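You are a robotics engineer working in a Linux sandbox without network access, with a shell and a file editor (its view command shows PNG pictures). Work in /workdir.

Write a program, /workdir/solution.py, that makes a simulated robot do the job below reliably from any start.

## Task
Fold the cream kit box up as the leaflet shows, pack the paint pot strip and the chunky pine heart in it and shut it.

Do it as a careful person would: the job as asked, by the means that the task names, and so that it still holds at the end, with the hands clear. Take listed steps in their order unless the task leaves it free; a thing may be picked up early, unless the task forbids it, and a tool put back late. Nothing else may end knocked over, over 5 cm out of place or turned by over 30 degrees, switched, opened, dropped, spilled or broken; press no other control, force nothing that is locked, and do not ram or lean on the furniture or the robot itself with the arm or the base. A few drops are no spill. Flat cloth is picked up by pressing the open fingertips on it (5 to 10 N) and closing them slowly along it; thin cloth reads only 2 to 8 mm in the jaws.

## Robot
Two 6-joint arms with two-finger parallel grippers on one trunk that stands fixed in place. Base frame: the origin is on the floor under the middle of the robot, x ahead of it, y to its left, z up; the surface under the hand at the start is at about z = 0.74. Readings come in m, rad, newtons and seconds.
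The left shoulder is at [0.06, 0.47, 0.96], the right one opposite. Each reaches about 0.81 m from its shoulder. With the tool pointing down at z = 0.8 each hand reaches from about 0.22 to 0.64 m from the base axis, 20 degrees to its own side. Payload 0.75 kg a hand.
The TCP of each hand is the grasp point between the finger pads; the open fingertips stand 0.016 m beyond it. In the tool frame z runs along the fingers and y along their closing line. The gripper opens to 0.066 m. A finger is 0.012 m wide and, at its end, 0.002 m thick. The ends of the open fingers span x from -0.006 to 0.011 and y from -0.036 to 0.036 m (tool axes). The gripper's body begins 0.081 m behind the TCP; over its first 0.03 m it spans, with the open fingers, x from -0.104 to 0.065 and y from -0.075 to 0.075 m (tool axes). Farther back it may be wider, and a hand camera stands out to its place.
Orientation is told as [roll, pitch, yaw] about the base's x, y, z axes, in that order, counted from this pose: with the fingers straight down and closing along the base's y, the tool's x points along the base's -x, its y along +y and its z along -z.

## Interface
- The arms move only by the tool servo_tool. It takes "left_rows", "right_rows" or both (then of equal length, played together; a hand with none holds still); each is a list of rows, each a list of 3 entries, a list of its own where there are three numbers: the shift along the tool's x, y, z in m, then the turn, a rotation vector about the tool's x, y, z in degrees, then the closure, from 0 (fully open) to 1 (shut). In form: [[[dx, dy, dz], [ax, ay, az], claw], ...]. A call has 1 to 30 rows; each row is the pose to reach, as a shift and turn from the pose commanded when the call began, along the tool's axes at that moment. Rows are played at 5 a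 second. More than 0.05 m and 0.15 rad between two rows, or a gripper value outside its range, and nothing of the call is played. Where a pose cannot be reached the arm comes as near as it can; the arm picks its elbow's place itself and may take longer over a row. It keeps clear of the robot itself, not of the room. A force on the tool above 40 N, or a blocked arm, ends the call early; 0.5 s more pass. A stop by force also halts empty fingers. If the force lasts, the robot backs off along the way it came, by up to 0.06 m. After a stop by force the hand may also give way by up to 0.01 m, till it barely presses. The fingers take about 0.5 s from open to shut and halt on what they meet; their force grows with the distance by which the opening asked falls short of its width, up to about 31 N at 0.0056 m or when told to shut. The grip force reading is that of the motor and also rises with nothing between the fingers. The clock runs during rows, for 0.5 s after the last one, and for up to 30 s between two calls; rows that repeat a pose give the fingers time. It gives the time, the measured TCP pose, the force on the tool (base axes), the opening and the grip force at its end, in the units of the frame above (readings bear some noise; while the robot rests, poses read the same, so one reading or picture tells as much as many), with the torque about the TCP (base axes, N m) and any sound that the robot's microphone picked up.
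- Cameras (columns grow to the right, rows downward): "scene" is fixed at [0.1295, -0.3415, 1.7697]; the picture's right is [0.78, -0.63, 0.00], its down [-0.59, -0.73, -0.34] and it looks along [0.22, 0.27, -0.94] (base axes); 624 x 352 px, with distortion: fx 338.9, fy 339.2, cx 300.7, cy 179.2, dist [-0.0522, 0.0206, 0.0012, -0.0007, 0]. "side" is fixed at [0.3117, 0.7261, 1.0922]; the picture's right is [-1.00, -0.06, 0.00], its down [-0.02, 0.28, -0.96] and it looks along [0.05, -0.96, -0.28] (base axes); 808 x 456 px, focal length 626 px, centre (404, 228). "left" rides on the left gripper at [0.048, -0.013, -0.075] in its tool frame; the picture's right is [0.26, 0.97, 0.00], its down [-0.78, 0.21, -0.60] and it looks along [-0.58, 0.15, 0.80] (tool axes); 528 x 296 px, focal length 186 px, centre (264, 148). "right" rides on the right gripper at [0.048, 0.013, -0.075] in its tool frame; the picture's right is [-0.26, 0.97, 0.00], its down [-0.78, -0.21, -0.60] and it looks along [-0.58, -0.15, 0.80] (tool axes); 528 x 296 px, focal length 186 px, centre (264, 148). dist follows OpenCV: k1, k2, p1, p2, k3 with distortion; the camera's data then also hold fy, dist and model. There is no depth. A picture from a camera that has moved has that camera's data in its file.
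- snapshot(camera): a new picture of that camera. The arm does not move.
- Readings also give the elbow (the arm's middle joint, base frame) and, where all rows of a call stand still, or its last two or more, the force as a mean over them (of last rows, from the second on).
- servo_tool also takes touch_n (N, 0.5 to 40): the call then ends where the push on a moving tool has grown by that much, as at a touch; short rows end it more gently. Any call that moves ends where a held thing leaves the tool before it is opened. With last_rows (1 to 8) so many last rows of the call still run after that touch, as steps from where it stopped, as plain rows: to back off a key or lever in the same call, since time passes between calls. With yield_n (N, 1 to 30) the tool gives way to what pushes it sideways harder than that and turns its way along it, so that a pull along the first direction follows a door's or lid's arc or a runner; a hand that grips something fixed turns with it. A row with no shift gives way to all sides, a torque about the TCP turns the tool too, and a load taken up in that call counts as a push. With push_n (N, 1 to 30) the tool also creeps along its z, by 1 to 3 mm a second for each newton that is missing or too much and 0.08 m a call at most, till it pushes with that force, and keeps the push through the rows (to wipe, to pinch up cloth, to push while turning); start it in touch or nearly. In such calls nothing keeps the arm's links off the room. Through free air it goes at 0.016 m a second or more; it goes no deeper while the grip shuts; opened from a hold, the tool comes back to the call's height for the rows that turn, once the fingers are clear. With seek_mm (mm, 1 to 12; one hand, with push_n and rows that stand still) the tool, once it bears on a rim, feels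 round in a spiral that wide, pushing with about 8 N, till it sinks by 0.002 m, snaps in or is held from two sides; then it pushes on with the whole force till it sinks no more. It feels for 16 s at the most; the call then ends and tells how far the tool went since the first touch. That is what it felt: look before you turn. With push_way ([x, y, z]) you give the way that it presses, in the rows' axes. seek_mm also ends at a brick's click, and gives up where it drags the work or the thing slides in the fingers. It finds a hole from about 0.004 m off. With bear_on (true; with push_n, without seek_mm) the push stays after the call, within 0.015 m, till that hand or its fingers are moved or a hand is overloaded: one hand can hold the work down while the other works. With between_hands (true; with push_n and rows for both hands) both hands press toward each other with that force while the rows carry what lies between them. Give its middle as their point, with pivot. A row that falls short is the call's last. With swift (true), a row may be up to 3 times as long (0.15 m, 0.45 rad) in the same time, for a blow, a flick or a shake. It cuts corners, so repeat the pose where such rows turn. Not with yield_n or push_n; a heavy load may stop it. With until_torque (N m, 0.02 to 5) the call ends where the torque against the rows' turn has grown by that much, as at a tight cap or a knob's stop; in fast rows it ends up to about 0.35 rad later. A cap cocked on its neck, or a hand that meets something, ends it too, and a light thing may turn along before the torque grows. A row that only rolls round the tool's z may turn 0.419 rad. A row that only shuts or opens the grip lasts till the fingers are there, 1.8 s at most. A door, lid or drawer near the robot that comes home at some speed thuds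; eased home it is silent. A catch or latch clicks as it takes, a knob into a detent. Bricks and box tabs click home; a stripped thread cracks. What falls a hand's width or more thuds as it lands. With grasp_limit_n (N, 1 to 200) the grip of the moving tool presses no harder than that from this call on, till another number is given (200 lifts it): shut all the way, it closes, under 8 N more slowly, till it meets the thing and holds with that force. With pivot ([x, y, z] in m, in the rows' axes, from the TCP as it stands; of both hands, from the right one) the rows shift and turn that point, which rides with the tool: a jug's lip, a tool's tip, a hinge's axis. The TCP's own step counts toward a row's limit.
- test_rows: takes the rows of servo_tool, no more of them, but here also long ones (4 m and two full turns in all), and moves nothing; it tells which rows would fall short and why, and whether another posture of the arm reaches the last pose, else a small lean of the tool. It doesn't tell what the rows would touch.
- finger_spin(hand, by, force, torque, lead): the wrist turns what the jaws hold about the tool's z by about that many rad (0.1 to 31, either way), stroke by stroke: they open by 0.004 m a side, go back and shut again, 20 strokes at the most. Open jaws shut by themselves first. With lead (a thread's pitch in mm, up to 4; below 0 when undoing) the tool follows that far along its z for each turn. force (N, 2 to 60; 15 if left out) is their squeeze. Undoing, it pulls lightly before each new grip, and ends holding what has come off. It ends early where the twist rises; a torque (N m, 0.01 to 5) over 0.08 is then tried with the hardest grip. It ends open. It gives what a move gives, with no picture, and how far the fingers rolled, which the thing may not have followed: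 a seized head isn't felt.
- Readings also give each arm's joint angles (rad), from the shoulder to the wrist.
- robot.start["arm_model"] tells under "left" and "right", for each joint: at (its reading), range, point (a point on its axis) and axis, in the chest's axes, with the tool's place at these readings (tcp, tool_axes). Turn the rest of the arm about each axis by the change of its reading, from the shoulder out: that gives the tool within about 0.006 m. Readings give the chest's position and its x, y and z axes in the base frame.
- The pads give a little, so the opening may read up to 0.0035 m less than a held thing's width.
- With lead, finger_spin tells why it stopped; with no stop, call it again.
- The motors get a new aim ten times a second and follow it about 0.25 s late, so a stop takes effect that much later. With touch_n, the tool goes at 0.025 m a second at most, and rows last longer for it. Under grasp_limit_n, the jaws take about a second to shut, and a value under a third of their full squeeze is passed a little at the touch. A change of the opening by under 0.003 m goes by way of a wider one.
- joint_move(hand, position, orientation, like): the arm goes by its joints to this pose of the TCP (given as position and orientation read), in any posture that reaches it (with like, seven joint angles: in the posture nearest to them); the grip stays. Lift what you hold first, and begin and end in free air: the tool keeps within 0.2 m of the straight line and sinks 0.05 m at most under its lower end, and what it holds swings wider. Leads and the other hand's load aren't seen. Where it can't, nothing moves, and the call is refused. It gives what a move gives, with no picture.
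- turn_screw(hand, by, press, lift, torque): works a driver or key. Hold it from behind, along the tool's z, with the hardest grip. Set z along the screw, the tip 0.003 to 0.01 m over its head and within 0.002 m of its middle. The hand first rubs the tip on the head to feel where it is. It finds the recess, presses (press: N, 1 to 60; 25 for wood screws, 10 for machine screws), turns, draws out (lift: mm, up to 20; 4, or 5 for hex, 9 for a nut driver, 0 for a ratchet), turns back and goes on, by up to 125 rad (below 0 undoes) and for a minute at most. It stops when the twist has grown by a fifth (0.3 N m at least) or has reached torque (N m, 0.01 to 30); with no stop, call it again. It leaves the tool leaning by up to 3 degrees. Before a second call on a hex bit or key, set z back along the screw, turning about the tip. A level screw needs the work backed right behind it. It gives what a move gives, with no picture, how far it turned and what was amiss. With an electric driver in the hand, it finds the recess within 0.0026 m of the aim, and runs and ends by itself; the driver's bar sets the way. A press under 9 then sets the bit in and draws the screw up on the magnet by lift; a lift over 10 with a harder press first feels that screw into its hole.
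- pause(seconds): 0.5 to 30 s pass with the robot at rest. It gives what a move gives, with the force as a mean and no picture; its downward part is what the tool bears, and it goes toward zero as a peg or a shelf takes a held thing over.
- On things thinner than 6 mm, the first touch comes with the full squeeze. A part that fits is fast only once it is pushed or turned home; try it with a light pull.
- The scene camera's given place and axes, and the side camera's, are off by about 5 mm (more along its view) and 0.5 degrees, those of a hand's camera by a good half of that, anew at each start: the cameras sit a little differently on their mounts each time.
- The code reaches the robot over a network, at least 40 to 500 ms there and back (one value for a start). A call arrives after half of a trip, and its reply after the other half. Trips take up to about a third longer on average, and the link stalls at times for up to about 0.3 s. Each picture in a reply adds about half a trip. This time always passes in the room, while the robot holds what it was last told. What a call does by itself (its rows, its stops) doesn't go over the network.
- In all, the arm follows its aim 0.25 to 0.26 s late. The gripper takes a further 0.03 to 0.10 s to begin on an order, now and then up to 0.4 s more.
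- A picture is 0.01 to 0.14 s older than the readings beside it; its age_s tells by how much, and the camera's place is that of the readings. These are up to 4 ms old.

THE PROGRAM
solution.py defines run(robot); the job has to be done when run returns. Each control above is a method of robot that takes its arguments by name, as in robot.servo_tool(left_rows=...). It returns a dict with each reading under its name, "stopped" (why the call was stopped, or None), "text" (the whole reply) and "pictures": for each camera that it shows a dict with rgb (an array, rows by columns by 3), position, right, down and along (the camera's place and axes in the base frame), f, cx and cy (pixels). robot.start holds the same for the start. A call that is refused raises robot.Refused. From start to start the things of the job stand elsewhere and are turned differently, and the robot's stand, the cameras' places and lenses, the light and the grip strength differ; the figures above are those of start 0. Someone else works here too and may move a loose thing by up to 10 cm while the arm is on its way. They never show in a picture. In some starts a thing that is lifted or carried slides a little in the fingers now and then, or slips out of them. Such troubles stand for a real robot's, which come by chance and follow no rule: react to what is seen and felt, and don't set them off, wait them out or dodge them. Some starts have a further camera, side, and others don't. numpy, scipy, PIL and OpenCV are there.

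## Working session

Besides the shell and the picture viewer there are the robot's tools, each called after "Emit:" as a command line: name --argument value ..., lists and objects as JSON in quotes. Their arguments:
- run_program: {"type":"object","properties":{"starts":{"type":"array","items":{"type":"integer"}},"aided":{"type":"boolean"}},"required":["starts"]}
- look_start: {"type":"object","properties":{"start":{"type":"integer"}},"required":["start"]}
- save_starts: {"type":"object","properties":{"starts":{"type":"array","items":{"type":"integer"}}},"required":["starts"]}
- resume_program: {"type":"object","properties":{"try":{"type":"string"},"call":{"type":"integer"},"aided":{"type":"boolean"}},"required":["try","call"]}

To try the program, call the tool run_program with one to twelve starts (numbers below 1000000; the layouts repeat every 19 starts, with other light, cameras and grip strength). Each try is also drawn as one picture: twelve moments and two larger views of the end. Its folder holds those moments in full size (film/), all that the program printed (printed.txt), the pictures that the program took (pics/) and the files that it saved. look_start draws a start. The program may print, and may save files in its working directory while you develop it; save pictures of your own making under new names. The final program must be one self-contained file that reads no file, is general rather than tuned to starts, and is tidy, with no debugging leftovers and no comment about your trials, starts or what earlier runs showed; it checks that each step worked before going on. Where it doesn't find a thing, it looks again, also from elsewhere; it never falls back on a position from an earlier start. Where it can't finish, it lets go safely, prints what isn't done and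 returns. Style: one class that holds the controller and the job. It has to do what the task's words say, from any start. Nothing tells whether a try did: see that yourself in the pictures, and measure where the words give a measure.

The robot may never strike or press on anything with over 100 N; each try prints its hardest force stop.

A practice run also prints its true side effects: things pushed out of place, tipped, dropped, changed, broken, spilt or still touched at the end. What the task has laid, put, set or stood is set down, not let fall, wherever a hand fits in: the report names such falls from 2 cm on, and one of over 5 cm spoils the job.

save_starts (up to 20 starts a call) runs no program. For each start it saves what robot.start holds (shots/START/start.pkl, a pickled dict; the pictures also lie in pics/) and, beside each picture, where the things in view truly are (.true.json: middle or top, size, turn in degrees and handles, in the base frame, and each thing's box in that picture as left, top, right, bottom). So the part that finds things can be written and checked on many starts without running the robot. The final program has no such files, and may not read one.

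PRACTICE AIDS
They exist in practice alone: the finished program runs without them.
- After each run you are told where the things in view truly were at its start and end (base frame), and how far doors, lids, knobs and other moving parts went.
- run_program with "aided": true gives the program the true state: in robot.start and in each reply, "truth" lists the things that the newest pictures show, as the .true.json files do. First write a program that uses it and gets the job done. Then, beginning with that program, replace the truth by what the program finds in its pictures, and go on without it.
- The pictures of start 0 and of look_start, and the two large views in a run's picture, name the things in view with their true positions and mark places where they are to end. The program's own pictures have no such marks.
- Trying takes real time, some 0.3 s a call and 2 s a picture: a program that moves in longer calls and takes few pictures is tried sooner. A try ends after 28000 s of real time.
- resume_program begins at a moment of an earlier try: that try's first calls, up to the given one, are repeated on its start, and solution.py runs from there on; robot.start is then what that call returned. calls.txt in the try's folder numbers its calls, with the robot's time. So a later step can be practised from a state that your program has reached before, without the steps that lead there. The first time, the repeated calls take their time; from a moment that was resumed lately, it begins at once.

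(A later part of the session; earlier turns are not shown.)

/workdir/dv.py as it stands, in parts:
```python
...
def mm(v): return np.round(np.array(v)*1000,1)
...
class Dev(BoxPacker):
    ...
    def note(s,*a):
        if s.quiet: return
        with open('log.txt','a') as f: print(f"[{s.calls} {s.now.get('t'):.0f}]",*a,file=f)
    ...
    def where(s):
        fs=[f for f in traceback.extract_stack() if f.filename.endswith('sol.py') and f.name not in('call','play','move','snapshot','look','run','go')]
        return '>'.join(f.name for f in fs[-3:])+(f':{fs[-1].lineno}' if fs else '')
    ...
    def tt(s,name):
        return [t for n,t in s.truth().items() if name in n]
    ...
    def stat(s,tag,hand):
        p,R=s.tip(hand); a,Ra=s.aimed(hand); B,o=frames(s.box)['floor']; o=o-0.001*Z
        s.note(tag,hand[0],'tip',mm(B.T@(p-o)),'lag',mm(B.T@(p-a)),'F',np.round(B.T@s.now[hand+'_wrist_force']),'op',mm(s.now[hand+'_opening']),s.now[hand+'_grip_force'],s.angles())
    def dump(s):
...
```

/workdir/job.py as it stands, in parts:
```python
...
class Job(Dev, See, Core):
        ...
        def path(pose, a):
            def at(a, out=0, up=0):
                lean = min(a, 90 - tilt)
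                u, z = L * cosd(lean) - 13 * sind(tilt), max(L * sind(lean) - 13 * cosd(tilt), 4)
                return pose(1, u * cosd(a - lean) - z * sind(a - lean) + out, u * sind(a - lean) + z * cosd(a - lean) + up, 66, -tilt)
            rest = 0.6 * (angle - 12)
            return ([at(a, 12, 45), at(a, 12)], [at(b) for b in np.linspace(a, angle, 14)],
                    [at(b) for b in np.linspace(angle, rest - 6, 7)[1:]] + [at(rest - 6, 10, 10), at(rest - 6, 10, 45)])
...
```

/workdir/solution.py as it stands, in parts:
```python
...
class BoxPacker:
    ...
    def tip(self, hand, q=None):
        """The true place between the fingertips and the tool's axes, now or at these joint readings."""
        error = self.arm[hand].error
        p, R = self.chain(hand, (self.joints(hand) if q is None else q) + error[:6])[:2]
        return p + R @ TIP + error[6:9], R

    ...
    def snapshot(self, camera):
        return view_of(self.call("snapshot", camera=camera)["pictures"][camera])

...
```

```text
truly, at the end (base frame, m): cream kit box middle [0.35, -0.019, 0.741], turned -180.0 degrees; paint pot strip middle [0.346, -0.05, 0.754], turned 2.0 degrees; cream kit box inside top [0.35, -0.021, 0.742], turned -180.0 degrees; chunky pine heart middle [0.342, 0.008, 0.752], turned -47.0 degrees; cream kit box back wall middle [0.351, -0.101, 0.768], turned to 87.7 degrees (shut 90.0, open 0.0); cream kit box right back ear middle [0.303, -0.097, 0.768], turned to 89.5 degrees (shut 90.0, open 0.0); blue sock middle [0.549, 0.29, 0.744], its own corners (two of the hem, then the upper outer ends) [[0.408, 0.327, 0.745], [0.541, 0.224, 0.745], [0.701, 0.297, 0.746], [0.674, 0.347, 0.747]], the middle of its top edge [0.521, 0.295, 0.741], 100% lying open; cream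 kit box left back ear middle [0.398, -0.097, 0.768], turned to 89.5 degrees (shut 90.0, open 0.0); kit box leaflet middle [0.626, -0.232, 0.873], turned -102.0 degrees; cream kit box wall top middle [0.35, 0.059, 0.794], turned to 92.2 degrees (shut 90.0, open 0.0); cream kit box right front ear middle [0.303, 0.059, 0.768], turned to 89.6 degrees (shut 90.0, open 0.0); cream kit box front wall middle [0.35, 0.062, 0.768], turned to 89.5 degrees (shut 90.0, open 0.0); blue sock middle [0.549, 0.195, 0.744], its own corners (two of the hem, then the upper outer ends) [[0.408, 0.232, 0.745], [0.541, 0.129, 0.745], [0.701, 0.202, 0.745], [0.674, 0.252, 0.747]], the middle of its top edge [0.521, 0.2, 0.741], 100% lying open; cream kit box inner wall middle [0.35, 0.056, 0.768], turned to 87.0 degrees (shut 90.0, open 0.0); cream kit box lid flap middle [0.35, 0.052, 0.768], turned to 86.1 degrees (shut 90.0, open 0.0); cream kit box lid middle [0.35, -0.025, 0.792], turned to 93.7 degrees (shut 90.0, open 0.0)
truly, parts that move: cream kit box back wall turns from 90 (shut) to 0 (open) degrees: -0 at the start, -5.5 to 88.4 on the way, 87.7 at the end; cream kit box left back ear turns from 90 (shut) to 0 (open) degrees: 0 at the start, -29.3 to 163.9 on the way, 89.5 at the end; cream kit box left side turns from 90 (shut) to 0 (open) degrees: -0 at the start, -0 to 148.7 on the way, 89.5 at the end; cream kit box right back ear turns from 90 (shut) to 0 (open) degrees: 0 at the start, -28.3 to 163.4 on the way, 89.5 at the end; cream kit box lid turns from 90 (shut) to 0 (open) degrees: 0 at the start, -0.5 to 104 on the way, 93.7 at the end; cream kit box right side turns from 90 (shut) to 0 (open) degrees: -0 at the start, -0 to 148.4 on the way, 89.5 at the end; cream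 kit box left lid wing turns from 90 (shut) to 0 (open) degrees: 0 at the start, 0 to 156.6 on the way, 89.7 at the end; cream kit box front wall turns from 90 (shut) to 0 (open) degrees: -0 at the start, -0.3 to 90.5 on the way, 89.5 at the end

start 317: the program ran to its end; ended at 1211 s after 648 calls; force stops 0; side effects: none; picture: runs/107_start317/film.png
truly, at the start (base frame, m): cream kit box middle [0.297, -0.171, 0.741], turned -164.0 degrees; paint pot strip middle [0.331, 0.137, 0.752], turned -127.0 degrees; cream kit box inside top [0.297, -0.172, 0.742], turned -164.0 degrees; chunky pine heart middle [0.49, 0.011, 0.75], turned -56.0 degrees; cream kit box left front ear middle [0.367, -0.04, 0.741], turned to -0.0 degrees (shut 90.0, open 0.0); cream kit box inner wall middle [0.253, -0.012, 0.741], turned to -0.0 degrees (shut 90.0, open 0.0); cream kit box wall top middle [0.261, -0.039, 0.741], turned to -0.0 degrees (shut 90.0, open 0.0); cream kit box front wall middle [0.268, -0.068, 0.741], turned to -0.0 degrees (shut 90.0, open 0.0); cream kit box back wall middle [0.326, -0.274, 0.741], turned to -0.0 degrees (shut 90.0, open 0.0); cream kit box left side middle [0.396, -0.143, 0.741], turned to -0.0 degrees (shut 90.0, open 0.0); cream kit box left back ear middle [0.424, -0.246, 0.741], turned to 0.0 degrees (shut 90.0, open 0.0); kit box leaflet middle [0.584, -0.302, 0.873], turned -88.0 degrees; blue sock middle [0.549, 0.245, 0.744], its own corners (two of the hem, then the upper outer ends) [[0.408, 0.283, 0.745], [0.541, 0.18, 0.745], [0.701, 0.252, 0.746], [0.674, 0.303, 0.747]], the middle of its top edge [0.521, 0.25, 0.741], 100% lying open; cream kit box right back ear middle [0.227, -0.301, 0.741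], turned to 0.0 degrees (shut 90.0, open 0.0); cream kit box lid middle [0.353, -0.372, 0.741], turned to 0.0 degrees (shut 90.0, open 0.0); cream kit box right side middle [0.198, -0.198, 0.741], turned to -0.0 degrees (shut 90.0, open 0.0)
truly, at the end (base frame, m): cream kit box middle [0.345, -0.029, 0.741], turned 176.0 degrees; paint pot strip middle [0.339, -0.056, 0.754], turned 176.0 degrees; cream kit box inside top [0.345, -0.03, 0.742], turned 176.0 degrees; chunky pine heart middle [0.35, -0.008, 0.752], turned 131.0 degrees; kit box leaflet middle [0.585, -0.302, 0.873], turned -88.0 degrees; blue sock middle [0.549, 0.34, 0.744], its own corners (two of the hem, then the upper outer ends) [[0.408, 0.378, 0.745], [0.541, 0.275, 0.745], [0.701, 0.347, 0.746], [0.674, 0.398, 0.747]], the middle of its top edge [0.521, 0.345, 0.741], 100% lying open; cream kit box back wall middle [0.339, -0.11, 0.768], turned to 87.7 degrees (shut 90.0, open 0.0); cream kit box left back ear middle [0.387, -0.11, 0.768], turned to 89.5 degrees (shut 90.0, open 0.0); blue sock middle [0.549, 0.245, 0.744], its own corners (two of the hem, then the upper outer ends) [[0.408, 0.283, 0.745], [0.541, 0.18, 0.745], [0.701, 0.252, 0.746], [0.674, 0.303, 0.747]], the middle of its top edge [0.521, 0.25, 0.741], 100% lying open; cream kit box wall top middle [0.35, 0.049, 0.794], turned to 93.3 degrees (shut 90.0, open 0.0); cream kit box front wall middle [0.35, 0.052, 0.768], turned to 89.5 degrees (shut 90.0, open 0.0); cream kit box inner wall middle [0.35, 0.046, 0.768], turned to 86.0 degrees (shut 90.0, open 0.0); cream kit box lid middle [0.344, -0.035, 0.792], turned to 93.4 degrees (shut 90.0, open 0.0); cream kit box lid flap middle [0.35, 0.042, 0.769], turned to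 86.4 degrees (shut 90.0, open 0.0); cream kit box left front ear middle [0.397, 0.046, 0.768], turned to 89.6 degrees (shut 90.0, open 0.0); cream kit box right lid wing middle [0.272, -0.027, 0.772], turned to 88.3 degrees (shut 90.0, open 0.0)
truly, parts that move: cream kit box left front ear turns from 90 (shut) to 0 (open) degrees: -0 at the start, -25.3 to 159.6 on the way, 89.6 at the end; cream kit box inner wall turns from 90 (shut) to 0 (open) degrees: -0 at the start, -0.1 to 146.8 on the way, 86 at the end; cream kit box wall top turns from 90 (shut) to 0 (open) degrees: -0 at the start, -0.6 to 95.8 on the way, 93.3 at the end; cream kit box front wall turns from 90 (shut) to 0 (open) degrees: -0 at the start, -0.2 to 90.5 on the way, 89.5 at the end; cream kit box back wall turns from 90 (shut) to 0 (open) degrees: -0 at the start, -5.4 to 87.7 on the way, 87.7 at the end; cream kit box left side turns from 90 (shut) to 0 (open) degrees: -0 at the start, -0 to 149.2 on the way, 89.6 at the end; cream kit box left back ear turns from 90 (shut) to 0 (open) degrees: 0 at the start, -25.6 to 162.1 on the way, 89.5 at the end; cream kit box right back ear turns from 90 (shut) to 0 (open) degrees: 0 at the start, -43.7 to 161.1 on the way, 89.5 at the end

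start 318: the program ran to its end; ended at 1317 s after 670 calls; force stops 0; side effects: none; picture: runs/107_start318/film.png
truly, at the start (base frame, m): cream kit box middle [0.372, -0.208, 0.741], turned 177.0 degrees; paint pot strip middle [0.385, 0.052, 0.752], turned 177.0 degrees; cream kit box inside top [0.372, -0.209, 0.742], turned 177.0 degrees; chunky pine heart middle [0.31, 0.168, 0.75], turned 14.0 degrees; cream kit box left back ear middle [0.469, -0.319, 0.741], turned to 0.0 degrees (shut 90.0, open 0.0); cream kit box left side middle [0.475, -0.213, 0.741], turned to -0.0 degrees (shut 90.0, open 0.0); cream kit box back wall middle [0.367, -0.315, 0.741], turned to -0.0 degrees (shut 90.0, open 0.0); cream kit box left lid wing middle [0.454, -0.425, 0.741], turned to 0.0 degrees (shut 90.0, open 0.0); cream kit box lid middle [0.362, -0.417, 0.741], turned to 0.0 degrees (shut 90.0, open 0.0); cream kit box left front ear middle [0.48, -0.106, 0.741], turned to -0.0 degrees (shut 90.0, open 0.0); cream kit box front wall middle [0.378, -0.101, 0.741], turned to -0.0 degrees (shut 90.0, open 0.0); cream kit box right back ear middle [0.265, -0.309, 0.741], turned to 0.0 degrees (shut 90.0, open 0.0); cream kit box right side middle [0.27, -0.203, 0.741], turned to -0.0 degrees (shut 90.0, open 0.0); cream kit box inner wall middle [0.38, -0.043, 0.741], turned to -0.0 degrees (shut 90.0, open 0.0); cream kit box wall top middle [0.379, -0.072, 0.741], turned to -0.0 degrees (shut 90.0, open 0.0); cream kit box right lid wing middle [0.269, -0.416, 0.741], turned to 0.0 degrees (shut 90.0, open 0.0)
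truly, at the end (base frame, m): cream kit box middle [0.35, -0.021, 0.741], turned 177.0 degrees; paint pot strip middle [0.346, -0.051, 0.754], turned 178.0 degrees; cream kit box inside top [0.349, -0.023, 0.742], turned 177.0 degrees; chunky pine heart middle [0.342, 0.003, 0.752], turned -136.0 degrees; blue sock middle [0.549, 0.39, 0.744], its own corners (two of the hem, then the upper outer ends) [[0.408, 0.427, 0.745], [0.541, 0.324, 0.745], [0.701, 0.397, 0.746], [0.674, 0.447, 0.747]], the middle of its top edge [0.521, 0.395, 0.741], 100% lying open; cream kit box back wall middle [0.345, -0.103, 0.768], turned to 87.7 degrees (shut 90.0, open 0.0); cream kit box right back ear middle [0.298, -0.097, 0.767], turned to 89.5 degrees (shut 90.0, open 0.0); blue sock middle [0.549, 0.295, 0.744], its own corners (two of the hem, then the upper outer ends) [[0.408, 0.332, 0.745], [0.541, 0.229, 0.745], [0.701, 0.302, 0.746], [0.674, 0.352, 0.747]], the middle of its top edge [0.521, 0.3, 0.741], 100% lying open; cream kit box left back ear middle [0.393, -0.102, 0.768], turned to 89.5 degrees (shut 90.0, open 0.0); cream kit box wall top middle [0.353, 0.056, 0.794], turned to 92.8 degrees (shut 90.0, open 0.0); cream kit box right front ear middle [0.307, 0.059, 0.767], turned to 89.6 degrees (shut 90.0, open 0.0); cream kit box front wall middle [0.354, 0.059, 0.768], turned to 89.5 degrees (shut 90.0, open 0.0); cream kit box inner wall middle [0.353, 0.053, 0.768], turned to 86.4 degrees (shut 90.0, open 0.0); cream kit box lid middle [0.349, -0.028, 0.792], turned to 93.7 degrees (shut 90.0, open 0.0); cream kit box lid flap middle [0.353, 0.049, 0.768], turned to 86.1 degrees (shut 90.0, open 0.0); tea towel middle [0.557, -0.65, 0.761], its own corners [[0.67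, -0.561, 0.754], [0.667, -0.647, 0.75], [0.461, -0.743, 0.741], [0.588, -0.609, 0.786]], 21% lying open
truly, parts that move: cream kit box left back ear turns from 90 (shut) to 0 (open) degrees: 0 at the start, -25.1 to 163.2 on the way, 89.5 at the end; cream kit box left side turns from 90 (shut) to 0 (open) degrees: -0 at the start, -0 to 149 on the way, 89.6 at the end; cream kit box back wall turns from 90 (shut) to 0 (open) degrees: -0 at the start, -6 to 87.7 on the way, 87.7 at the end; cream kit box left lid wing turns from 90 (shut) to 0 (open) degrees: 0 at the start, -1.4 to 156.4 on the way, 90.5 at the end; cream kit box lid turns from 90 (shut) to 0 (open) degrees: 0 at the start, -0.6 to 104.9 on the way, 93.7 at the end; cream kit box left front ear turns from 90 (shut) to 0 (open) degrees: -0 at the start, -24.8 to 160.4 on the way, 89.6 at the end; cream kit box front wall turns from 90 (shut) to 0 (open) degrees: -0 at the start, -0.6 to 90.5 on the way, 89.5 at the end; cream kit box right back ear turns from 90 (shut) to 0 (open) degrees: 0 at the start, -41.6 to 162.3 on the way, 89.5 at the end

start 326: the program ran to its end; ended at 1359 s after 661 calls; force stops 0; side effects: none; picture: runs/107_start326/film.png
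truly, at the start (base frame, m): cream kit box middle [0.311, -0.225, 0.741], turned 156.0 degrees; paint pot strip middle [0.315, 0.099, 0.752], turned -149.0 degrees; cream kit box inside top [0.31, -0.227, 0.742], turned 156.0 degrees; chunky pine heart middle [0.576, -0.069, 0.75], turned -84.0 degrees; cream kit box left back ear middle [0.361, -0.364, 0.741], turned to 0.0 degrees (shut 90.0, open 0.0); cream kit box left lid wing middle [0.309, -0.458, 0.741], turned to 0.0 degrees (shut 90.0, open 0.0); cream kit box inner wall middle [0.377, -0.075, 0.741], turned to -0.0 degrees (shut 90.0, open 0.0); cream kit box back wall middle [0.267, -0.323, 0.741], turned to -0.0 degrees (shut 90.0, open 0.0); cream kit box wall top middle [0.366, -0.101, 0.741], turned to -0.0 degrees (shut 90.0, open 0.0); cream kit box left side middle [0.404, -0.267, 0.741], turned to -0.0 degrees (shut 90.0, open 0.0); cream kit box lid middle [0.226, -0.417, 0.741], turned to 0.0 degrees (shut 90.0, open 0.0); cream kit box right front ear middle [0.26, -0.086, 0.741], turned to -0.0 degrees (shut 90.0, open 0.0); cream kit box front wall middle [0.354, -0.127, 0.741], turned to -0.0 degrees (shut 90.0, open 0.0); kit box leaflet middle [0.643, -0.439, 0.873], turned -72.0 degrees; cream kit box lid flap middle [0.186, -0.507, 0.741], turned to 0.0 degrees (shut 90.0, open 0.0); cream kit box left front ear middle [0.448, -0.169, 0.741], turned to -0.0 degrees (shut 90.0, open 0.0)
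truly, at the end (base frame, m): cream kit box middle [0.345, -0.016, 0.741], turned 176.0 degrees; paint pot strip middle [0.339, -0.043, 0.754], turned 177.0 degrees; cream kit box inside top [0.345, -0.018, 0.742], turned 176.0 degrees; chunky pine heart middle [0.337, 0.014, 0.752], turned -50.0 degrees; cream kit box back wall middle [0.34, -0.098, 0.768], turned to 87.7 degrees (shut 90.0, open 0.0); kit box leaflet middle [0.644, -0.439, 0.873], turned -73.0 degrees; cream kit box left back ear middle [0.388, -0.097, 0.768], turned to 89.5 degrees (shut 90.0, open 0.0); cream kit box wall top middle [0.35, 0.062, 0.794], turned to 93.0 degrees (shut 90.0, open 0.0); blue sock middle [0.549, 0.24, 0.744], its own corners (two of the hem, then the upper outer ends) [[0.408, 0.277, 0.745], [0.541, 0.174, 0.745], [0.701, 0.247, 0.746], [0.674, 0.297, 0.747]], the middle of its top edge [0.521, 0.245, 0.741], 100% lying open; cream kit box right front ear middle [0.303, 0.065, 0.767], turned to 89.6 degrees (shut 90.0, open 0.0); cream kit box front wall middle [0.35, 0.064, 0.768], turned to 89.5 degrees (shut 90.0, open 0.0); cream kit box inner wall middle [0.35, 0.058, 0.768], turned to 86.2 degrees (shut 90.0, open 0.0); cream kit box lid flap middle [0.35, 0.054, 0.771], turned to 87.0 degrees (shut 90.0, open 0.0); cream kit box left front ear middle [0.397, 0.059, 0.768], turned to 89.6 degrees (shut 90.0, open 0.0); cream kit box lid middle [0.345, -0.023, 0.793], turned to 92.7 degrees (shut 90.0, open 0.0); blue sock middle [0.549, 0.145, 0.743], its own corners (two of the hem, then the upper outer ends) [[0.408, 0.183, 0.745], [0.542, 0.079, 0.745], [0.701, 0.152, 0.745], [0.674, 0.202, 0.747]], the middle of its top edge [0.521, 0.15, 0.741], 100% lying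 open
truly, parts that move: cream kit box left back ear turns from 90 (shut) to 0 (open) degrees: 0 at the start, -39.2 to 165.2 on the way, 89.5 at the end; cream kit box left lid wing turns from 90 (shut) to 0 (open) degrees: 0 at the start, 0 to 155.8 on the way, 89.6 at the end; cream kit box inner wall turns from 90 (shut) to 0 (open) degrees: -0 at the start, -0.1 to 145.7 on the way, 86.2 at the end; cream kit box back wall turns from 90 (shut) to 0 (open) degrees: -0 at the start, -5.4 to 88.1 on the way, 87.7 at the end; cream kit box wall top turns from 90 (shut) to 0 (open) degrees: -0 at the start, -0.8 to 95.8 on the way, 93 at the end; cream kit box left side turns from 90 (shut) to 0 (open) degrees: -0 at the start, -0 to 151 on the way, 89.6 at the end; cream kit box lid turns from 90 (shut) to 0 (open) degrees: 0 at the start, -0.6 to 104.1 on the way, 92.7 at the end; cream kit box right front ear turns from 90 (shut) to 0 (open) degrees: -0 at the start, -36.4 to 161.5 on the way, 89.6 at the end

start 336: the program ran to its end; ended at 1257 s after 680 calls; force stops 0; side effects: none; picture: runs/107_start336/film.png
truly, at the start (base frame, m): cream kit box middle [0.297, -0.171, 0.741], turned -164.0 degrees; paint pot strip middle [0.331, 0.137, 0.752], turned -127.0 degrees; cream kit box inside top [0.297, -0.172, 0.742], turned -164.0 degrees; chunky pine heart middle [0.49, 0.011, 0.75], turned -56.0 degrees; cream kit box inner wall middle [0.253, -0.012, 0.741], turned to -0.0 degrees (shut 90.0, open 0.0); cream kit box left front ear middle [0.367, -0.04, 0.741], turned to -0.0 degrees (shut 90.0, open 0.0); cream kit box wall top middle [0.261, -0.039, 0.741], turned to -0.0 degrees (shut 90.0, open 0.0); cream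 kit box front wall middle [0.268, -0.068, 0.741], turned to -0.0 degrees (shut 90.0, open 0.0); cream kit box back wall middle [0.326, -0.274, 0.741], turned to -0.0 degrees (shut 90.0, open 0.0); cream kit box left back ear middle [0.424, -0.246, 0.741], turned to 0.0 degrees (shut 90.0, open 0.0); cream kit box left side middle [0.396, -0.143, 0.741], turned to -0.0 degrees (shut 90.0, open 0.0); kit box leaflet middle [0.584, -0.302, 0.873], turned -88.0 degrees; cream kit box right back ear middle [0.227, -0.301, 0.741], turned to 0.0 degrees (shut 90.0, open 0.0); cream kit box right side middle [0.198, -0.198, 0.741], turned to -0.0 degrees (shut 90.0, open 0.0); cream kit box lid middle [0.353, -0.372, 0.741], turned to 0.0 degrees (shut 90.0, open 0.0); cream kit box left lid wing middle [0.443, -0.351, 0.741], turned to 0.0 degrees (shut 90.0, open 0.0)
truly, at the end (base frame, m): cream kit box middle [0.345, -0.024, 0.741], turned 177.0 degrees; paint pot strip middle [0.338, -0.053, 0.754], turned -3.0 degrees; cream kit box inside top [0.345, -0.025, 0.742], turned 177.0 degrees; chunky pine heart middle [0.35, -0.003, 0.752], turned 131.0 degrees; kit box leaflet middle [0.585, -0.302, 0.873], turned -88.0 degrees; blue sock middle [0.549, 0.34, 0.744], its own corners (two of the hem, then the upper outer ends) [[0.408, 0.378, 0.745], [0.541, 0.275, 0.745], [0.701, 0.347, 0.746], [0.674, 0.398, 0.747]], the middle of its top edge [0.521, 0.345, 0.741], 100% lying open; cream kit box back wall middle [0.34, -0.106, 0.768], turned to 87.7 degrees (shut 90.0, open 0.0); blue sock middle [0.549, 0.245, 0.744], its own corners (two of the hem, then the upper outer ends) [[0.408, 0.283, 0.745], [0.541, 0.18, 0.745], [0.701, 0.252, 0.746], [0.674, 0.303, 0.747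]], the middle of its top edge [0.521, 0.25, 0.741], 100% lying open; cream kit box left back ear middle [0.388, -0.104, 0.768], turned to 89.6 degrees (shut 90.0, open 0.0); cream kit box wall top middle [0.349, 0.054, 0.794], turned to 81.8 degrees (shut 90.0, open 0.0); cream kit box front wall middle [0.349, 0.057, 0.768], turned to 89.5 degrees (shut 90.0, open 0.0); cream kit box inner wall middle [0.349, 0.051, 0.769], turned to 97.3 degrees (shut 90.0, open 0.0); cream kit box lid flap middle [0.348, 0.047, 0.769], turned to 86.6 degrees (shut 90.0, open 0.0); cream kit box left front ear middle [0.396, 0.051, 0.768], turned to 89.6 degrees (shut 90.0, open 0.0); cream kit box lid middle [0.344, -0.03, 0.792], turned to 93.2 degrees (shut 90.0, open 0.0)
truly, parts that move: cream kit box inner wall turns from 90 (shut) to 0 (open) degrees: -0 at the start, -0.1 to 146.1 on the way, 97.3 at the end; cream kit box left front ear turns from 90 (shut) to 0 (open) degrees: -0 at the start, -29.2 to 160.5 on the way, 89.6 at the end; cream kit box wall top turns from 90 (shut) to 0 (open) degrees: -0 at the start, -0.5 to 84.5 on the way, 81.8 at the end; cream kit box front wall turns from 90 (shut) to 0 (open) degrees: -0 at the start, -0.2 to 90.5 on the way, 89.5 at the end; cream kit box back wall turns from 90 (shut) to 0 (open) degrees: -0 at the start, -6.3 to 88.4 on the way, 87.7 at the end; cream kit box left back ear turns from 90 (shut) to 0 (open) degrees: 0 at the start, -29.3 to 163.1 on the way, 89.6 at the end; cream kit box left side turns from 90 (shut) to 0 (open) degrees: -0 at the start, -0 to 149.8 on the way, 89.4 at the end; cream kit box right back ear turns from 90 (shut) to 0 (open) degrees: 0 at the start, -40.8 to 162.1 on the way, 89.5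 at the end

start 334: the program ran to its end; ended at 1468 s after 628 calls; force stops 0; side effects: none; picture: runs/107_start334/film.png
truly, at the start (base frame, m): cream kit box middle [0.401, -0.31, 0.741], turned -149.0 degrees; paint pot strip middle [0.445, 0.194, 0.752], turned 11.0 degrees; cream kit box inside top [0.402, -0.311, 0.742], turned -149.0 degrees; chunky pine heart middle [0.421, 0.01, 0.75], turned -87.0 degrees; cream kit box right side middle [0.313, -0.362, 0.741], turned to -0.0 degrees (shut 90.0, open 0.0); cream kit box right front ear middle [0.258, -0.271, 0.741], turned to -0.0 degrees (shut 90.0, open 0.0); cream kit box front wall middle [0.346, -0.218, 0.741], turned to -0.0 degrees (shut 90.0, open 0.0); cream kit box wall top middle [0.331, -0.193, 0.741], turned to -0.0 degrees (shut 90.0, open 0.0); cream kit box inner wall middle [0.316, -0.168, 0.741], turned to -0.0 degrees (shut 90.0, open 0.0); cream kit box right back ear middle [0.368, -0.454, 0.741], turned to 0.0 degrees (shut 90.0, open 0.0); cream kit box back wall middle [0.456, -0.402, 0.741], turned to -0.0 degrees (shut 90.0, open 0.0); cream kit box left side middle [0.489, -0.257, 0.741], turned to -0.0 degrees (shut 90.0, open 0.0); cream kit box left front ear middle [0.434, -0.165, 0.741], turned to -0.0 degrees (shut 90.0, open 0.0); cream kit box left back ear middle [0.543, -0.349, 0.741], turned to 0.0 degrees (shut 90.0, open 0.0); cream kit box right lid wing middle [0.431, -0.54, 0.741], turned to 0.0 degrees (shut 90.0, open 0.0); cream kit box lid middle [0.508, -0.49, 0.741], turned to 0.0 degrees (shut 90.0, open 0.0)
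truly, at the end (base frame, m): cream kit box middle [0.346, -0.028, 0.741], turned 178.0 degrees; paint pot strip middle [0.339, -0.059, 0.754], turned 0.0 degrees; cream kit box inside top [0.346, -0.03, 0.742], turned 178.0 degrees; chunky pine heart middle [0.338, -0.013, 0.752], turned -139.0 degrees; cream kit box back wall middle [0.343, -0.11, 0.768], turned to 87.7 degrees (shut 90.0, open 0.0); cream kit box right back ear middle [0.295, -0.104, 0.768], turned to 89.5 degrees (shut 90.0, open 0.0); cream kit box left back ear middle [0.391, -0.108, 0.768], turned to 89.5 degrees (shut 90.0, open 0.0); cream kit box wall top middle [0.349, 0.05, 0.794], turned to 92.3 degrees (shut 90.0, open 0.0); cream kit box front wall middle [0.349, 0.052, 0.768], turned to 89.5 degrees (shut 90.0, open 0.0); cream kit box inner wall middle [0.349, 0.046, 0.768], turned to 86.9 degrees (shut 90.0, open 0.0); cream kit box lid middle [0.346, -0.035, 0.792], turned to 93.5 degrees (shut 90.0, open 0.0); cream kit box lid flap middle [0.349, 0.042, 0.768], turned to 86.3 degrees (shut 90.0, open 0.0); cream kit box left front ear middle [0.396, 0.048, 0.768], turned to 89.6 degrees (shut 90.0, open 0.0); cream kit box right lid wing middle [0.274, -0.029, 0.771], turned to 90.7 degrees (shut 90.0, open 0.0); cream kit box right side middle [0.269, -0.025, 0.768], turned to 89.6 degrees (shut 90.0, open 0.0); blue sock middle [0.649, 0.29, 0.744], its own corners (two of the hem, then the upper outer ends) [[0.508, 0.327, 0.745], [0.641, 0.224, 0.745], [0.801, 0.297, 0.746], [0.774, 0.347, 0.747]], the middle of its top edge [0.621, 0.295, 0.741], 100% lying open
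truly, parts that move: cream kit box right side turns from 90 (shut) to 0 (open) degrees: -0 at the start, -0 to 150.6 on the way, 89.6 at the end; cream kit box right front ear turns from 90 (shut) to 0 (open) degrees: -0 at the start, -38.1 to 161.7 on the way, 89.6 at the end; cream kit box front wall turns from 90 (shut) to 0 (open) degrees: -0 at the start, -2 to 90.5 on the way, 89.5 at the end; cream kit box wall top turns from 90 (shut) to 0 (open) degrees: -0 at the start, -0.7 to 95.4 on the way, 92.3 at the end; cream kit box inner wall turns from 90 (shut) to 0 (open) degrees: -0 at the start, -0.1 to 145.5 on the way, 86.9 at the end; cream kit box right back ear turns from 90 (shut) to 0 (open) degrees: 0 at the start, -38.1 to 161.9 on the way, 89.5 at the end; cream kit box back wall turns from 90 (shut) to 0 (open) degrees: -0 at the start, -2.4 to 87.7 on the way, 87.7 at the end; cream kit box left side turns from 90 (shut) to 0 (open) degrees: -0 at the start, -0 to 147 on the way, 89.5 at the end

start 353: the program ran to its end; ended at 1242 s after 690 calls; force stops 0; side effects: none; picture: runs/107_start353/film.png
truly, at the start (base frame, m): cream kit box middle [0.401, -0.31, 0.741], turned -149.0 degrees; paint pot strip middle [0.445, 0.194, 0.752], turned 11.0 degrees; cream kit box inside top [0.402, -0.311, 0.742], turned -149.0 degrees; chunky pine heart middle [0.421, 0.01, 0.75], turned -87.0 degrees; cream kit box right side middle [0.313, -0.362, 0.741], turned to -0.0 degrees (shut 90.0, open 0.0); cream kit box right front ear middle [0.258, -0.271, 0.741], turned to -0.0 degrees (shut 90.0, open 0.0); cream kit box front wall middle [0.346, -0.218, 0.741], turned to -0.0 degrees (shut 90.0, open 0.0); cream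 kit box wall top middle [0.331, -0.193, 0.741], turned to -0.0 degrees (shut 90.0, open 0.0); cream kit box inner wall middle [0.316, -0.168, 0.741], turned to -0.0 degrees (shut 90.0, open 0.0); cream kit box right back ear middle [0.368, -0.454, 0.741], turned to 0.0 degrees (shut 90.0, open 0.0); cream kit box left front ear middle [0.434, -0.165, 0.741], turned to -0.0 degrees (shut 90.0, open 0.0); cream kit box back wall middle [0.456, -0.402, 0.741], turned to -0.0 degrees (shut 90.0, open 0.0); cream kit box left side middle [0.489, -0.257, 0.741], turned to -0.0 degrees (shut 90.0, open 0.0); cream kit box left back ear middle [0.543, -0.349, 0.741], turned to 0.0 degrees (shut 90.0, open 0.0); cream kit box right lid wing middle [0.431, -0.54, 0.741], turned to 0.0 degrees (shut 90.0, open 0.0); cream kit box lid middle [0.508, -0.49, 0.741], turned to 0.0 degrees (shut 90.0, open 0.0)
truly, at the end (base frame, m): cream kit box middle [0.347, -0.018, 0.741], turned 177.0 degrees; paint pot strip middle [0.34, -0.046, 0.754], turned 178.0 degrees; cream kit box inside top [0.347, -0.02, 0.742], turned 177.0 degrees; chunky pine heart middle [0.341, 0.011, 0.752], turned -51.0 degrees; cream kit box back wall middle [0.342, -0.1, 0.768], turned to 87.7 degrees (shut 90.0, open 0.0); cream kit box right back ear middle [0.295, -0.093, 0.767], turned to 89.5 degrees (shut 90.0, open 0.0); cream kit box left back ear middle [0.39, -0.099, 0.767], turned to 89.5 degrees (shut 90.0, open 0.0); cream kit box wall top middle [0.351, 0.06, 0.794], turned to 93.4 degrees (shut 90.0, open 0.0); cream kit box right front ear middle [0.305, 0.062, 0.767], turned to 89.6 degrees (shut 90.0, open 0.0); cream kit box front wall middle [0.352, 0.063, 0.768], turned to 89.5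 degrees (shut 90.0, open 0.0); cream kit box inner wall middle [0.351, 0.056, 0.767], turned to 85.8 degrees (shut 90.0, open 0.0); cream kit box lid flap middle [0.351, 0.053, 0.768], turned to 86.1 degrees (shut 90.0, open 0.0); cream kit box left front ear middle [0.398, 0.057, 0.768], turned to 89.6 degrees (shut 90.0, open 0.0); cream kit box lid middle [0.347, -0.024, 0.792], turned to 93.7 degrees (shut 90.0, open 0.0); blue sock middle [0.649, 0.29, 0.744], its own corners (two of the hem, then the upper outer ends) [[0.508, 0.327, 0.745], [0.641, 0.224, 0.745], [0.801, 0.297, 0.746], [0.774, 0.347, 0.747]], the middle of its top edge [0.621, 0.295, 0.741], 100% lying open; cream kit box right lid wing middle [0.274, -0.017, 0.771], turned to 88.9 degrees (shut 90.0, open 0.0)
truly, parts that move: cream kit box right side turns from 90 (shut) to 0 (open) degrees: -0 at the start, -0 to 152.2 on the way, 89.8 at the end; cream kit box right front ear turns from 90 (shut) to 0 (open) degrees: -0 at the start, -44.2 to 160.7 on the way, 89.6 at the end; cream kit box front wall turns from 90 (shut) to 0 (open) degrees: -0 at the start, -0.3 to 90.6 on the way, 89.5 at the end; cream kit box wall top turns from 90 (shut) to 0 (open) degrees: -0 at the start, -0.4 to 96.3 on the way, 93.4 at the end; cream kit box inner wall turns from 90 (shut) to 0 (open) degrees: -0 at the start, -0.1 to 135.2 on the way, 85.8 at the end; cream kit box right back ear turns from 90 (shut) to 0 (open) degrees: 0 at the start, -44.2 to 160.4 on the way, 89.5 at the end; cream kit box left front ear turns from 90 (shut) to 0 (open) degrees: -0 at the start, -29.1 to 160.4 on the way, 89.6 at the end; cream kit box back wall turns from 90 (shut) to 0 (open) degrees: -0 at the start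, -2.6 to 88.4 on the way, 87.7 at the end

start 372: the program ran to its end; ended at 1364 s after 670 calls; force stops 0; side effects: none; picture: runs/107_start372/film.png
truly, at the start (base frame, m): cream kit box middle [0.401, -0.31, 0.741], turned -149.0 degrees; paint pot strip middle [0.445, 0.194, 0.752], turned 11.0 degrees; cream kit box inside top [0.402, -0.311, 0.742], turned -149.0 degrees; chunky pine heart middle [0.421, 0.01, 0.75], turned -87.0 degrees; cream kit box back wall middle [0.456, -0.402, 0.741], turned to -0.0 degrees (shut 90.0, open 0.0); cream kit box right back ear middle [0.368, -0.454, 0.741], turned to 0.0 degrees (shut 90.0, open 0.0); cream kit box right side middle [0.313, -0.362, 0.741], turned to -0.0 degrees (shut 90.0, open 0.0); cream kit box lid middle [0.508, -0.49, 0.741], turned to 0.0 degrees (shut 90.0, open 0.0); cream kit box right lid wing middle [0.431, -0.54, 0.741], turned to 0.0 degrees (shut 90.0, open 0.0); cream kit box left back ear middle [0.543, -0.349, 0.741], turned to 0.0 degrees (shut 90.0, open 0.0); cream kit box left side middle [0.489, -0.257, 0.741], turned to -0.0 degrees (shut 90.0, open 0.0); cream kit box left lid wing middle [0.59, -0.445, 0.741], turned to 0.0 degrees (shut 90.0, open 0.0); cream kit box front wall middle [0.346, -0.218, 0.741], turned to -0.0 degrees (shut 90.0, open 0.0); cream kit box right front ear middle [0.258, -0.271, 0.741], turned to -0.0 degrees (shut 90.0, open 0.0); cream kit box wall top middle [0.331, -0.193, 0.741], turned to -0.0 degrees (shut 90.0, open 0.0); cream kit box lid flap middle [0.559, -0.574, 0.741], turned to 0.0 degrees (shut 90.0, open 0.0)
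truly, at the end (base frame, m): cream kit box middle [0.348, -0.028, 0.741], turned 177.0 degrees; paint pot strip middle [0.34, -0.054, 0.754], turned 0.0 degrees; cream kit box inside top [0.348, -0.029, 0.742], turned 177.0 degrees; chunky pine heart middle [0.34, -0.009, 0.752], turned -138.0 degrees; cream kit box back wall middle [0.344, -0.109, 0.768], turned to 87.8 degrees (shut 90.0, open 0.0); cream kit box right back ear middle [0.297, -0.103, 0.768], turned to 89.5 degrees (shut 90.0, open 0.0); cream kit box left back ear middle [0.392, -0.108, 0.768], turned to 89.5 degrees (shut 90.0, open 0.0); cream kit box wall top middle [0.351, 0.05, 0.794], turned to 92.9 degrees (shut 90.0, open 0.0); cream kit box right front ear middle [0.304, 0.052, 0.768], turned to 89.6 degrees (shut 90.0, open 0.0); cream kit box front wall middle [0.351, 0.053, 0.768], turned to 89.5 degrees (shut 90.0, open 0.0); cream kit box inner wall middle [0.351, 0.047, 0.768], turned to 86.4 degrees (shut 90.0, open 0.0); cream kit box lid middle [0.348, -0.034, 0.792], turned to 93.9 degrees (shut 90.0, open 0.0); cream kit box lid flap middle [0.351, 0.043, 0.768], turned to 86.0 degrees (shut 90.0, open 0.0); cream kit box left front ear middle [0.398, 0.048, 0.768], turned to 89.6 degrees (shut 90.0, open 0.0); cream kit box right lid wing middle [0.276, -0.028, 0.771], turned to 91.2 degrees (shut 90.0, open 0.0); cream kit box right side middle [0.271, -0.024, 0.768], turned to 89.6 degrees (shut 90.0, open 0.0)
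truly, parts that move: cream kit box back wall turns from 90 (shut) to 0 (open) degrees: -0 at the start, -5.1 to 87.8 on the way, 87.8 at the end; cream kit box right back ear turns from 90 (shut) to 0 (open) degrees: 0 at the start, -29.2 to 161.5 on the way, 89.5 at the end; cream kit box right side turns from 90 (shut) to 0 (open) degrees: -0 at the start, -0 to 148.6 on the way, 89.6 at the end; cream kit box lid turns from 90 (shut) to 0 (open) degrees: 0 at the start, -0.6 to 105 on the way, 93.9 at the end; cream kit box right lid wing turns from 90 (shut) to 0 (open) degrees: 0 at the start, -0.8 to 157.3 on the way, 91.2 at the end; cream kit box left back ear turns from 90 (shut) to 0 (open) degrees: 0 at the start, -27.6 to 163.5 on the way, 89.5 at the end; cream kit box left side turns from 90 (shut) to 0 (open) degrees: -0 at the start, -0 to 148.7 on the way, 89.6 at the end; cream kit box left lid wing turns from 90 (shut) to 0 (open) degrees: 0 at the start, 0 to 156 on the way, 89.8 at the end
```

```bash
cd /workdir; sed -n 28,75p runs/107_start313/calls.txt | cut -c1-170; ls runs/107_start313/pics/*.png | xargs -n1 basename | sed -n 12,34p | tr '\n' ' '
```

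```text
28 51.9 s joint_move
29 52.2 s snapshot
30 57.6 s servo_tool
31 57.8 s snapshot
32 62.4 s servo_tool
33 62.7 s snapshot
34 66.6 s servo_tool
35 66.8 s snapshot
36 71.6 s servo_tool
37 71.9 s snapshot
38 74.0 s servo_tool
39 74.3 s snapshot
40 76.7 s servo_tool
41 76.9 s snapshot
42 80.6 s servo_tool
43 80.9 s snapshot
44 86.0 s servo_tool
45 86.2 s snapshot
46 89.6 s servo_tool
47 89.9 s snapshot
48 91.2 s servo_tool
49 94.2 s servo_tool
50 97.9 s servo_tool
51 99.2 s servo_tool
52 101.5 s servo_tool
53 103.3 s servo_tool
54 104.6 s servo_tool
55 106.6 s servo_tool
56 108.2 s servo_tool
57 110.0 s servo_tool
58 112.0 s servo_tool
59 113.4 s servo_tool
60 114.6 s servo_tool
61 115.6 s joint_move
62 116.6 s joint_move
63 116.8 s snapshot
64 122.1 s servo_tool
65 122.4 s snapshot
66 125.2 s servo_tool
67 125.4 s snapshot
68 129.9 s servo_tool
69 130.2 s snapshot
70 132.8 s servo_tool
71 133.1 s snapshot
72 135.8 s servo_tool
73 136.1 s snapshot
74 139.1 s servo_tool
75 139.4 s snapshot
026_left.png 028_left.png 031_left.png 033_left.png 037_scene.png 040_scene.png 042_left.png 045_scene.png 047_left.png 050_left.png 052_left.png 055_scene.png 058_left.png 060_left.png 081_scene.png 083_left.png 086_scene.png 088_left.png 091_left.png 093_left.png 095_left.png 099_right.png 103_left.png 
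```

View /workdir/runs/107_start313/film.png

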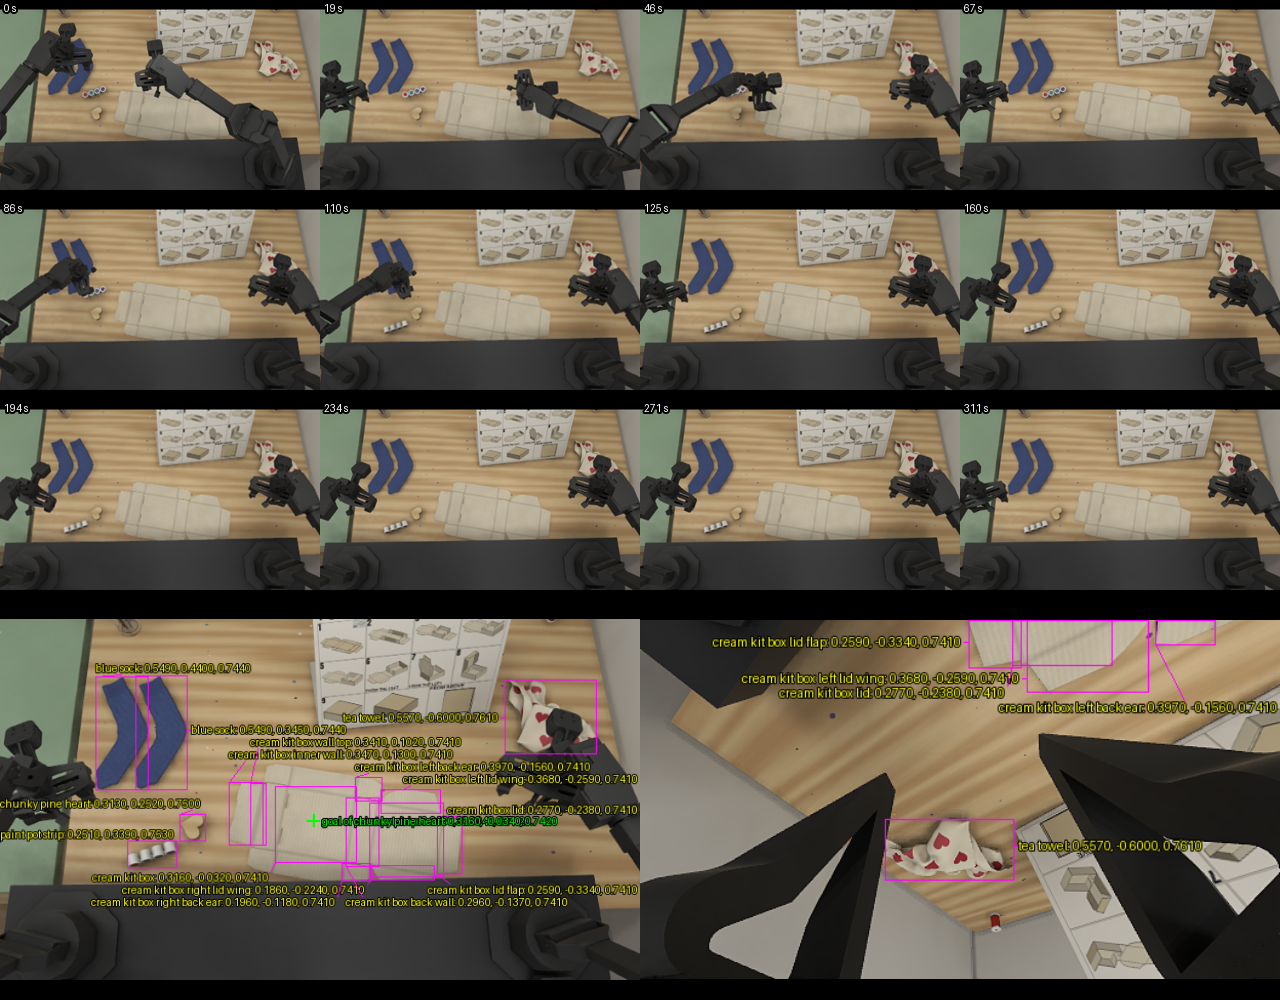

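```bash
cd /workdir && cat full.py res.py; cat > part.py <<'E'
import sys; sys.path.insert(0,'/workdir')
from dv import *
class Job(Dev):
    until='park'; tries=2
    def call(s,name,**k):
        r=super().call(name,**k)
        if s.held or s.missed is None and name=='servo_tool' and 'carry' in s.where():
            h='left'; s.note('  ',s.where().split('>')[-1],'tip',mm(s.tip(h)[0]),'op',mm(r.get(h+'_opening',0)),r.get(h+'_grip_force'),np.round(r.get(h+'_wrist_force',0)),[(mm(t['centre']),t['yaw'],t.get('tilt')) for t in s.tt('strip')],r['text'][:150].replace('\n',' ') if r['stopped'] else '')
        return r
def run(robot): Job(robot).run()
E
head -3 full.py > /dev/null; cp part.py solution.py
```

```text
import sys; sys.path.insert(0,'/workdir')
from dv import *
def run(robot):
    s=Dev(robot); s.tries=6; s.run()
import sys; sys.path.insert(0,'/workdir')
from dv import *
def run(robot):
    run,call,step=open('/workdir/resume.txt').read().split()
    s=Dev.restore(robot,run,int(call)); s.tries=2
    s.go_on(step)
```

Emit:
run_program --starts '[313]' --aided true

```text
start 313: the program ran to its end; ended at 130 s after 70 calls; force stops 0; side effects: none; picture: runs/108_start313/film.png
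truly, at the start (base frame, m): cream kit box middle [0.316, -0.032, 0.741], turned 169.0 degrees; paint pot strip middle [0.411, 0.261, 0.752], turned -72.0 degrees; cream kit box inside top [0.316, -0.034, 0.742], turned 169.0 degrees; chunky pine heart middle [0.313, 0.252, 0.75], turned 165.0 degrees; cream kit box left side middle [0.417, -0.051, 0.741], turned to -0.0 degrees (shut 90.0, open 0.0); cream kit box front wall middle [0.336, 0.073, 0.741], turned to -0.0 degrees (shut 90.0, open 0.0); cream kit box back wall middle [0.296, -0.137, 0.741], turned to -0.0 degrees (shut 90.0, open 0.0); cream kit box left front ear middle [0.437, 0.054, 0.741], turned to -0.0 degrees (shut 90.0, open 0.0); cream kit box left back ear middle [0.397, -0.156, 0.741], turned to 0.0 degrees (shut 90.0, open 0.0); cream kit box inner wall middle [0.347, 0.13, 0.741], turned to 0.0 degrees (shut 90.0, open 0.0); cream kit box right side middle [0.215, -0.013, 0.741], turned to -0.0 degrees (shut 90.0, open 0.0); cream kit box wall top middle [0.341, 0.102, 0.741], turned to -0.0 degrees (shut 90.0, open 0.0); blue sock middle [0.549, 0.345, 0.744], its own corners (two of the hem, then the upper outer ends) [[0.408, 0.382, 0.745], [0.541, 0.279, 0.745], [0.701, 0.352, 0.746], [0.674, 0.402, 0.747]], the middle of its top edge [0.521, 0.35, 0.741], 100% lying open; cream kit box right front ear middle [0.235, 0.092, 0.741], turned to -0.0 degrees (shut 90.0, open 0.0); cream kit box right back ear middle [0.196, -0.118, 0.741], turned to 0.0 degrees (shut 90.0, open 0.0); cream kit box lid middle [0.277, -0.238, 0.741], turned to 0.0 degrees (shut 90.0, open 0.0)
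truly, at the end (base frame, m): cream kit box middle [0.316, -0.032, 0.741], turned 169.0 degrees; paint pot strip middle [0.287, 0.363, 0.752], turned -89.0 degrees; cream kit box inside top [0.316, -0.034, 0.742], turned 169.0 degrees; chunky pine heart middle [0.349, 0.332, 0.75], turned 161.0 degrees; blue sock middle [0.549, 0.345, 0.744], its own corners (two of the hem, then the upper outer ends) [[0.408, 0.382, 0.745], [0.541, 0.279, 0.745], [0.701, 0.352, 0.746], [0.674, 0.402, 0.747]], the middle of its top edge [0.521, 0.35, 0.741], 100% lying open; cream kit box inner wall middle [0.347, 0.13, 0.741], turned to 0.0 degrees (shut 90.0, open 0.0); cream kit box lid flap middle [0.259, -0.334, 0.741], turned to 0.0 degrees (shut 90.0, open 0.0); blue sock middle [0.549, 0.44, 0.744], its own corners (two of the hem, then the upper outer ends) [[0.408, 0.477, 0.745], [0.541, 0.374, 0.745], [0.701, 0.447, 0.746], [0.674, 0.497, 0.747]], the middle of its top edge [0.521, 0.445, 0.741], 100% lying open; cream kit box wall top middle [0.341, 0.102, 0.741], turned to -0.0 degrees (shut 90.0, open 0.0); cream kit box left lid wing middle [0.368, -0.259, 0.741], turned to 0.0 degrees (shut 90.0, open 0.0); cream kit box lid middle [0.277, -0.238, 0.741], turned to 0.0 degrees (shut 90.0, open 0.0); cream kit box front wall middle [0.336, 0.073, 0.741], turned to -0.0 degrees (shut 90.0, open 0.0); cream kit box right front ear middle [0.235, 0.092, 0.741], turned to -0.0 degrees (shut 90.0, open 0.0); cream kit box right lid wing middle [0.186, -0.224, 0.741], turned to 0.0 degrees (shut 90.0, open 0.0); cream kit box left front ear middle [0.437, 0.054, 0.741], turned to -0.0 degrees (shut 90.0, open 0.0); cream kit box left back ear middle [0.397, -0.156, 0.741],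 turned to 0.0 degrees (shut 90.0, open 0.0)
truly, parts that move: cream kit box left side turns from 90 (shut) to 0 (open) degrees: -0 at the start, -0 to -0 on the way, -0 at the end; cream kit box front wall turns from 90 (shut) to 0 (open) degrees: -0 at the start, -0 to -0 on the way, -0 at the end; cream kit box back wall turns from 90 (shut) to 0 (open) degrees: -0 at the start, -0 to -0 on the way, -0 at the end; cream kit box left front ear turns from 90 (shut) to 0 (open) degrees: -0 at the start, -0 to -0 on the way, -0 at the end; cream kit box left back ear turns from 90 (shut) to 0 (open) degrees: 0 at the start, 0 to 0 on the way, 0 at the end; cream kit box inner wall turns from 90 (shut) to 0 (open) degrees: 0 at the start, 0 to 0 on the way, 0 at the end; cream kit box right side turns from 90 (shut) to 0 (open) degrees: -0 at the start, -0 to -0 on the way, -0 at the end; cream kit box wall top turns from 90 (shut) to 0 (open) degrees: -0 at the start, -0 to -0 on the way, -0 at the end
```

```bash
cd /workdir && grep -A14 "carry paint" runs/108_start313/log.txt | cut -c1-210 | head -24; cat > peek.py <<'E'
def run(robot):
    s=robot.start
    with open('log.txt','w') as f:
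        print(s['stopped'],'|',s['text'][:900],file=f)
        r=robot.snapshot(camera='left'); r=robot.snapshot(camera='scene')
        print([(t['name'],t['centre'],t.get('yaw'),t.get('tilt')) for t in r.get('truth',[]) if 'strip' in t['name'] or 'heart' in t['name']],file=f)
E
cp peek.py solution.py
```

```text
[43 81] carry paint left tilt 0 head 270 to [290. 360. 746.] cpu 7
[44 86]    carry:946 tip [413.9 254.3 853.4] op 66.2 0.1 [-3.  2. -0.] [(array([411., 261., 752.]), -72.0, 0)] 
[45 86] spy paint 0.97 [411. 258. 288.] [411. 261. 752.] 288.0 0
[47 90] close paint 0.73 [411. 258. 288.] [array([411., 261., 752.])]
[48 91]    carry:962 tip [409.1 259.7 745.5] op 50.8 0.2 [0. 0. 2.] [(array([411., 261., 752.]), -72.0, 0)] 
[49 94]    carry:968 tip [409.  260.1 744.9] op 22.1 27.0 [1. 0. 6.] [(array([410., 261., 752.]), -71.0, 0)] 
[50 98]    carry:973 tip [287.6 362.2 757.8] op 22.1 27.0 [0. 1. 2.] [(array([287., 363., 764.]), -89.0, 0)] 
[51 99]    carry:976 tip [287.  362.6 746.2] op 22.1 27.6 [1. 0. 2.] [(array([287., 364., 752.]), -89.0, 0)] 
[52 101]    release:994 tip [287.6 361.9 745.3] op 37.9 0.0 [-0.  0.  1.] [(array([287., 363., 752.]), -89.0, 0)] 
[53 103]    carry:981 tip [291.7 359.8 829.8] op 37.9 0.0 [ 0. -0. -3.] [(array([287., 363., 752.]), -89.0, 0)] 
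[55 107] spy paint 0.86 [289. 358. 270.] [287. 363. 752.] 271.0 0
[57 110] spy pine  1.15 [315. 247. 164.] [313. 252. 750.] 165.0 0
[61 116] carry pine  left tilt 0 head 314 to [350. 280. 746.] cpu 9
[62 120]    carry:946 tip [320.4 241.6 852.7] op 64.0 0.0 [-2.  2.  1.] [(array([287., 363., 752.]), -89.0, 0)] 
[63 120] spy pine  1.18 [314. 248. 164.] [313. 252. 750.] 165.0 0
```

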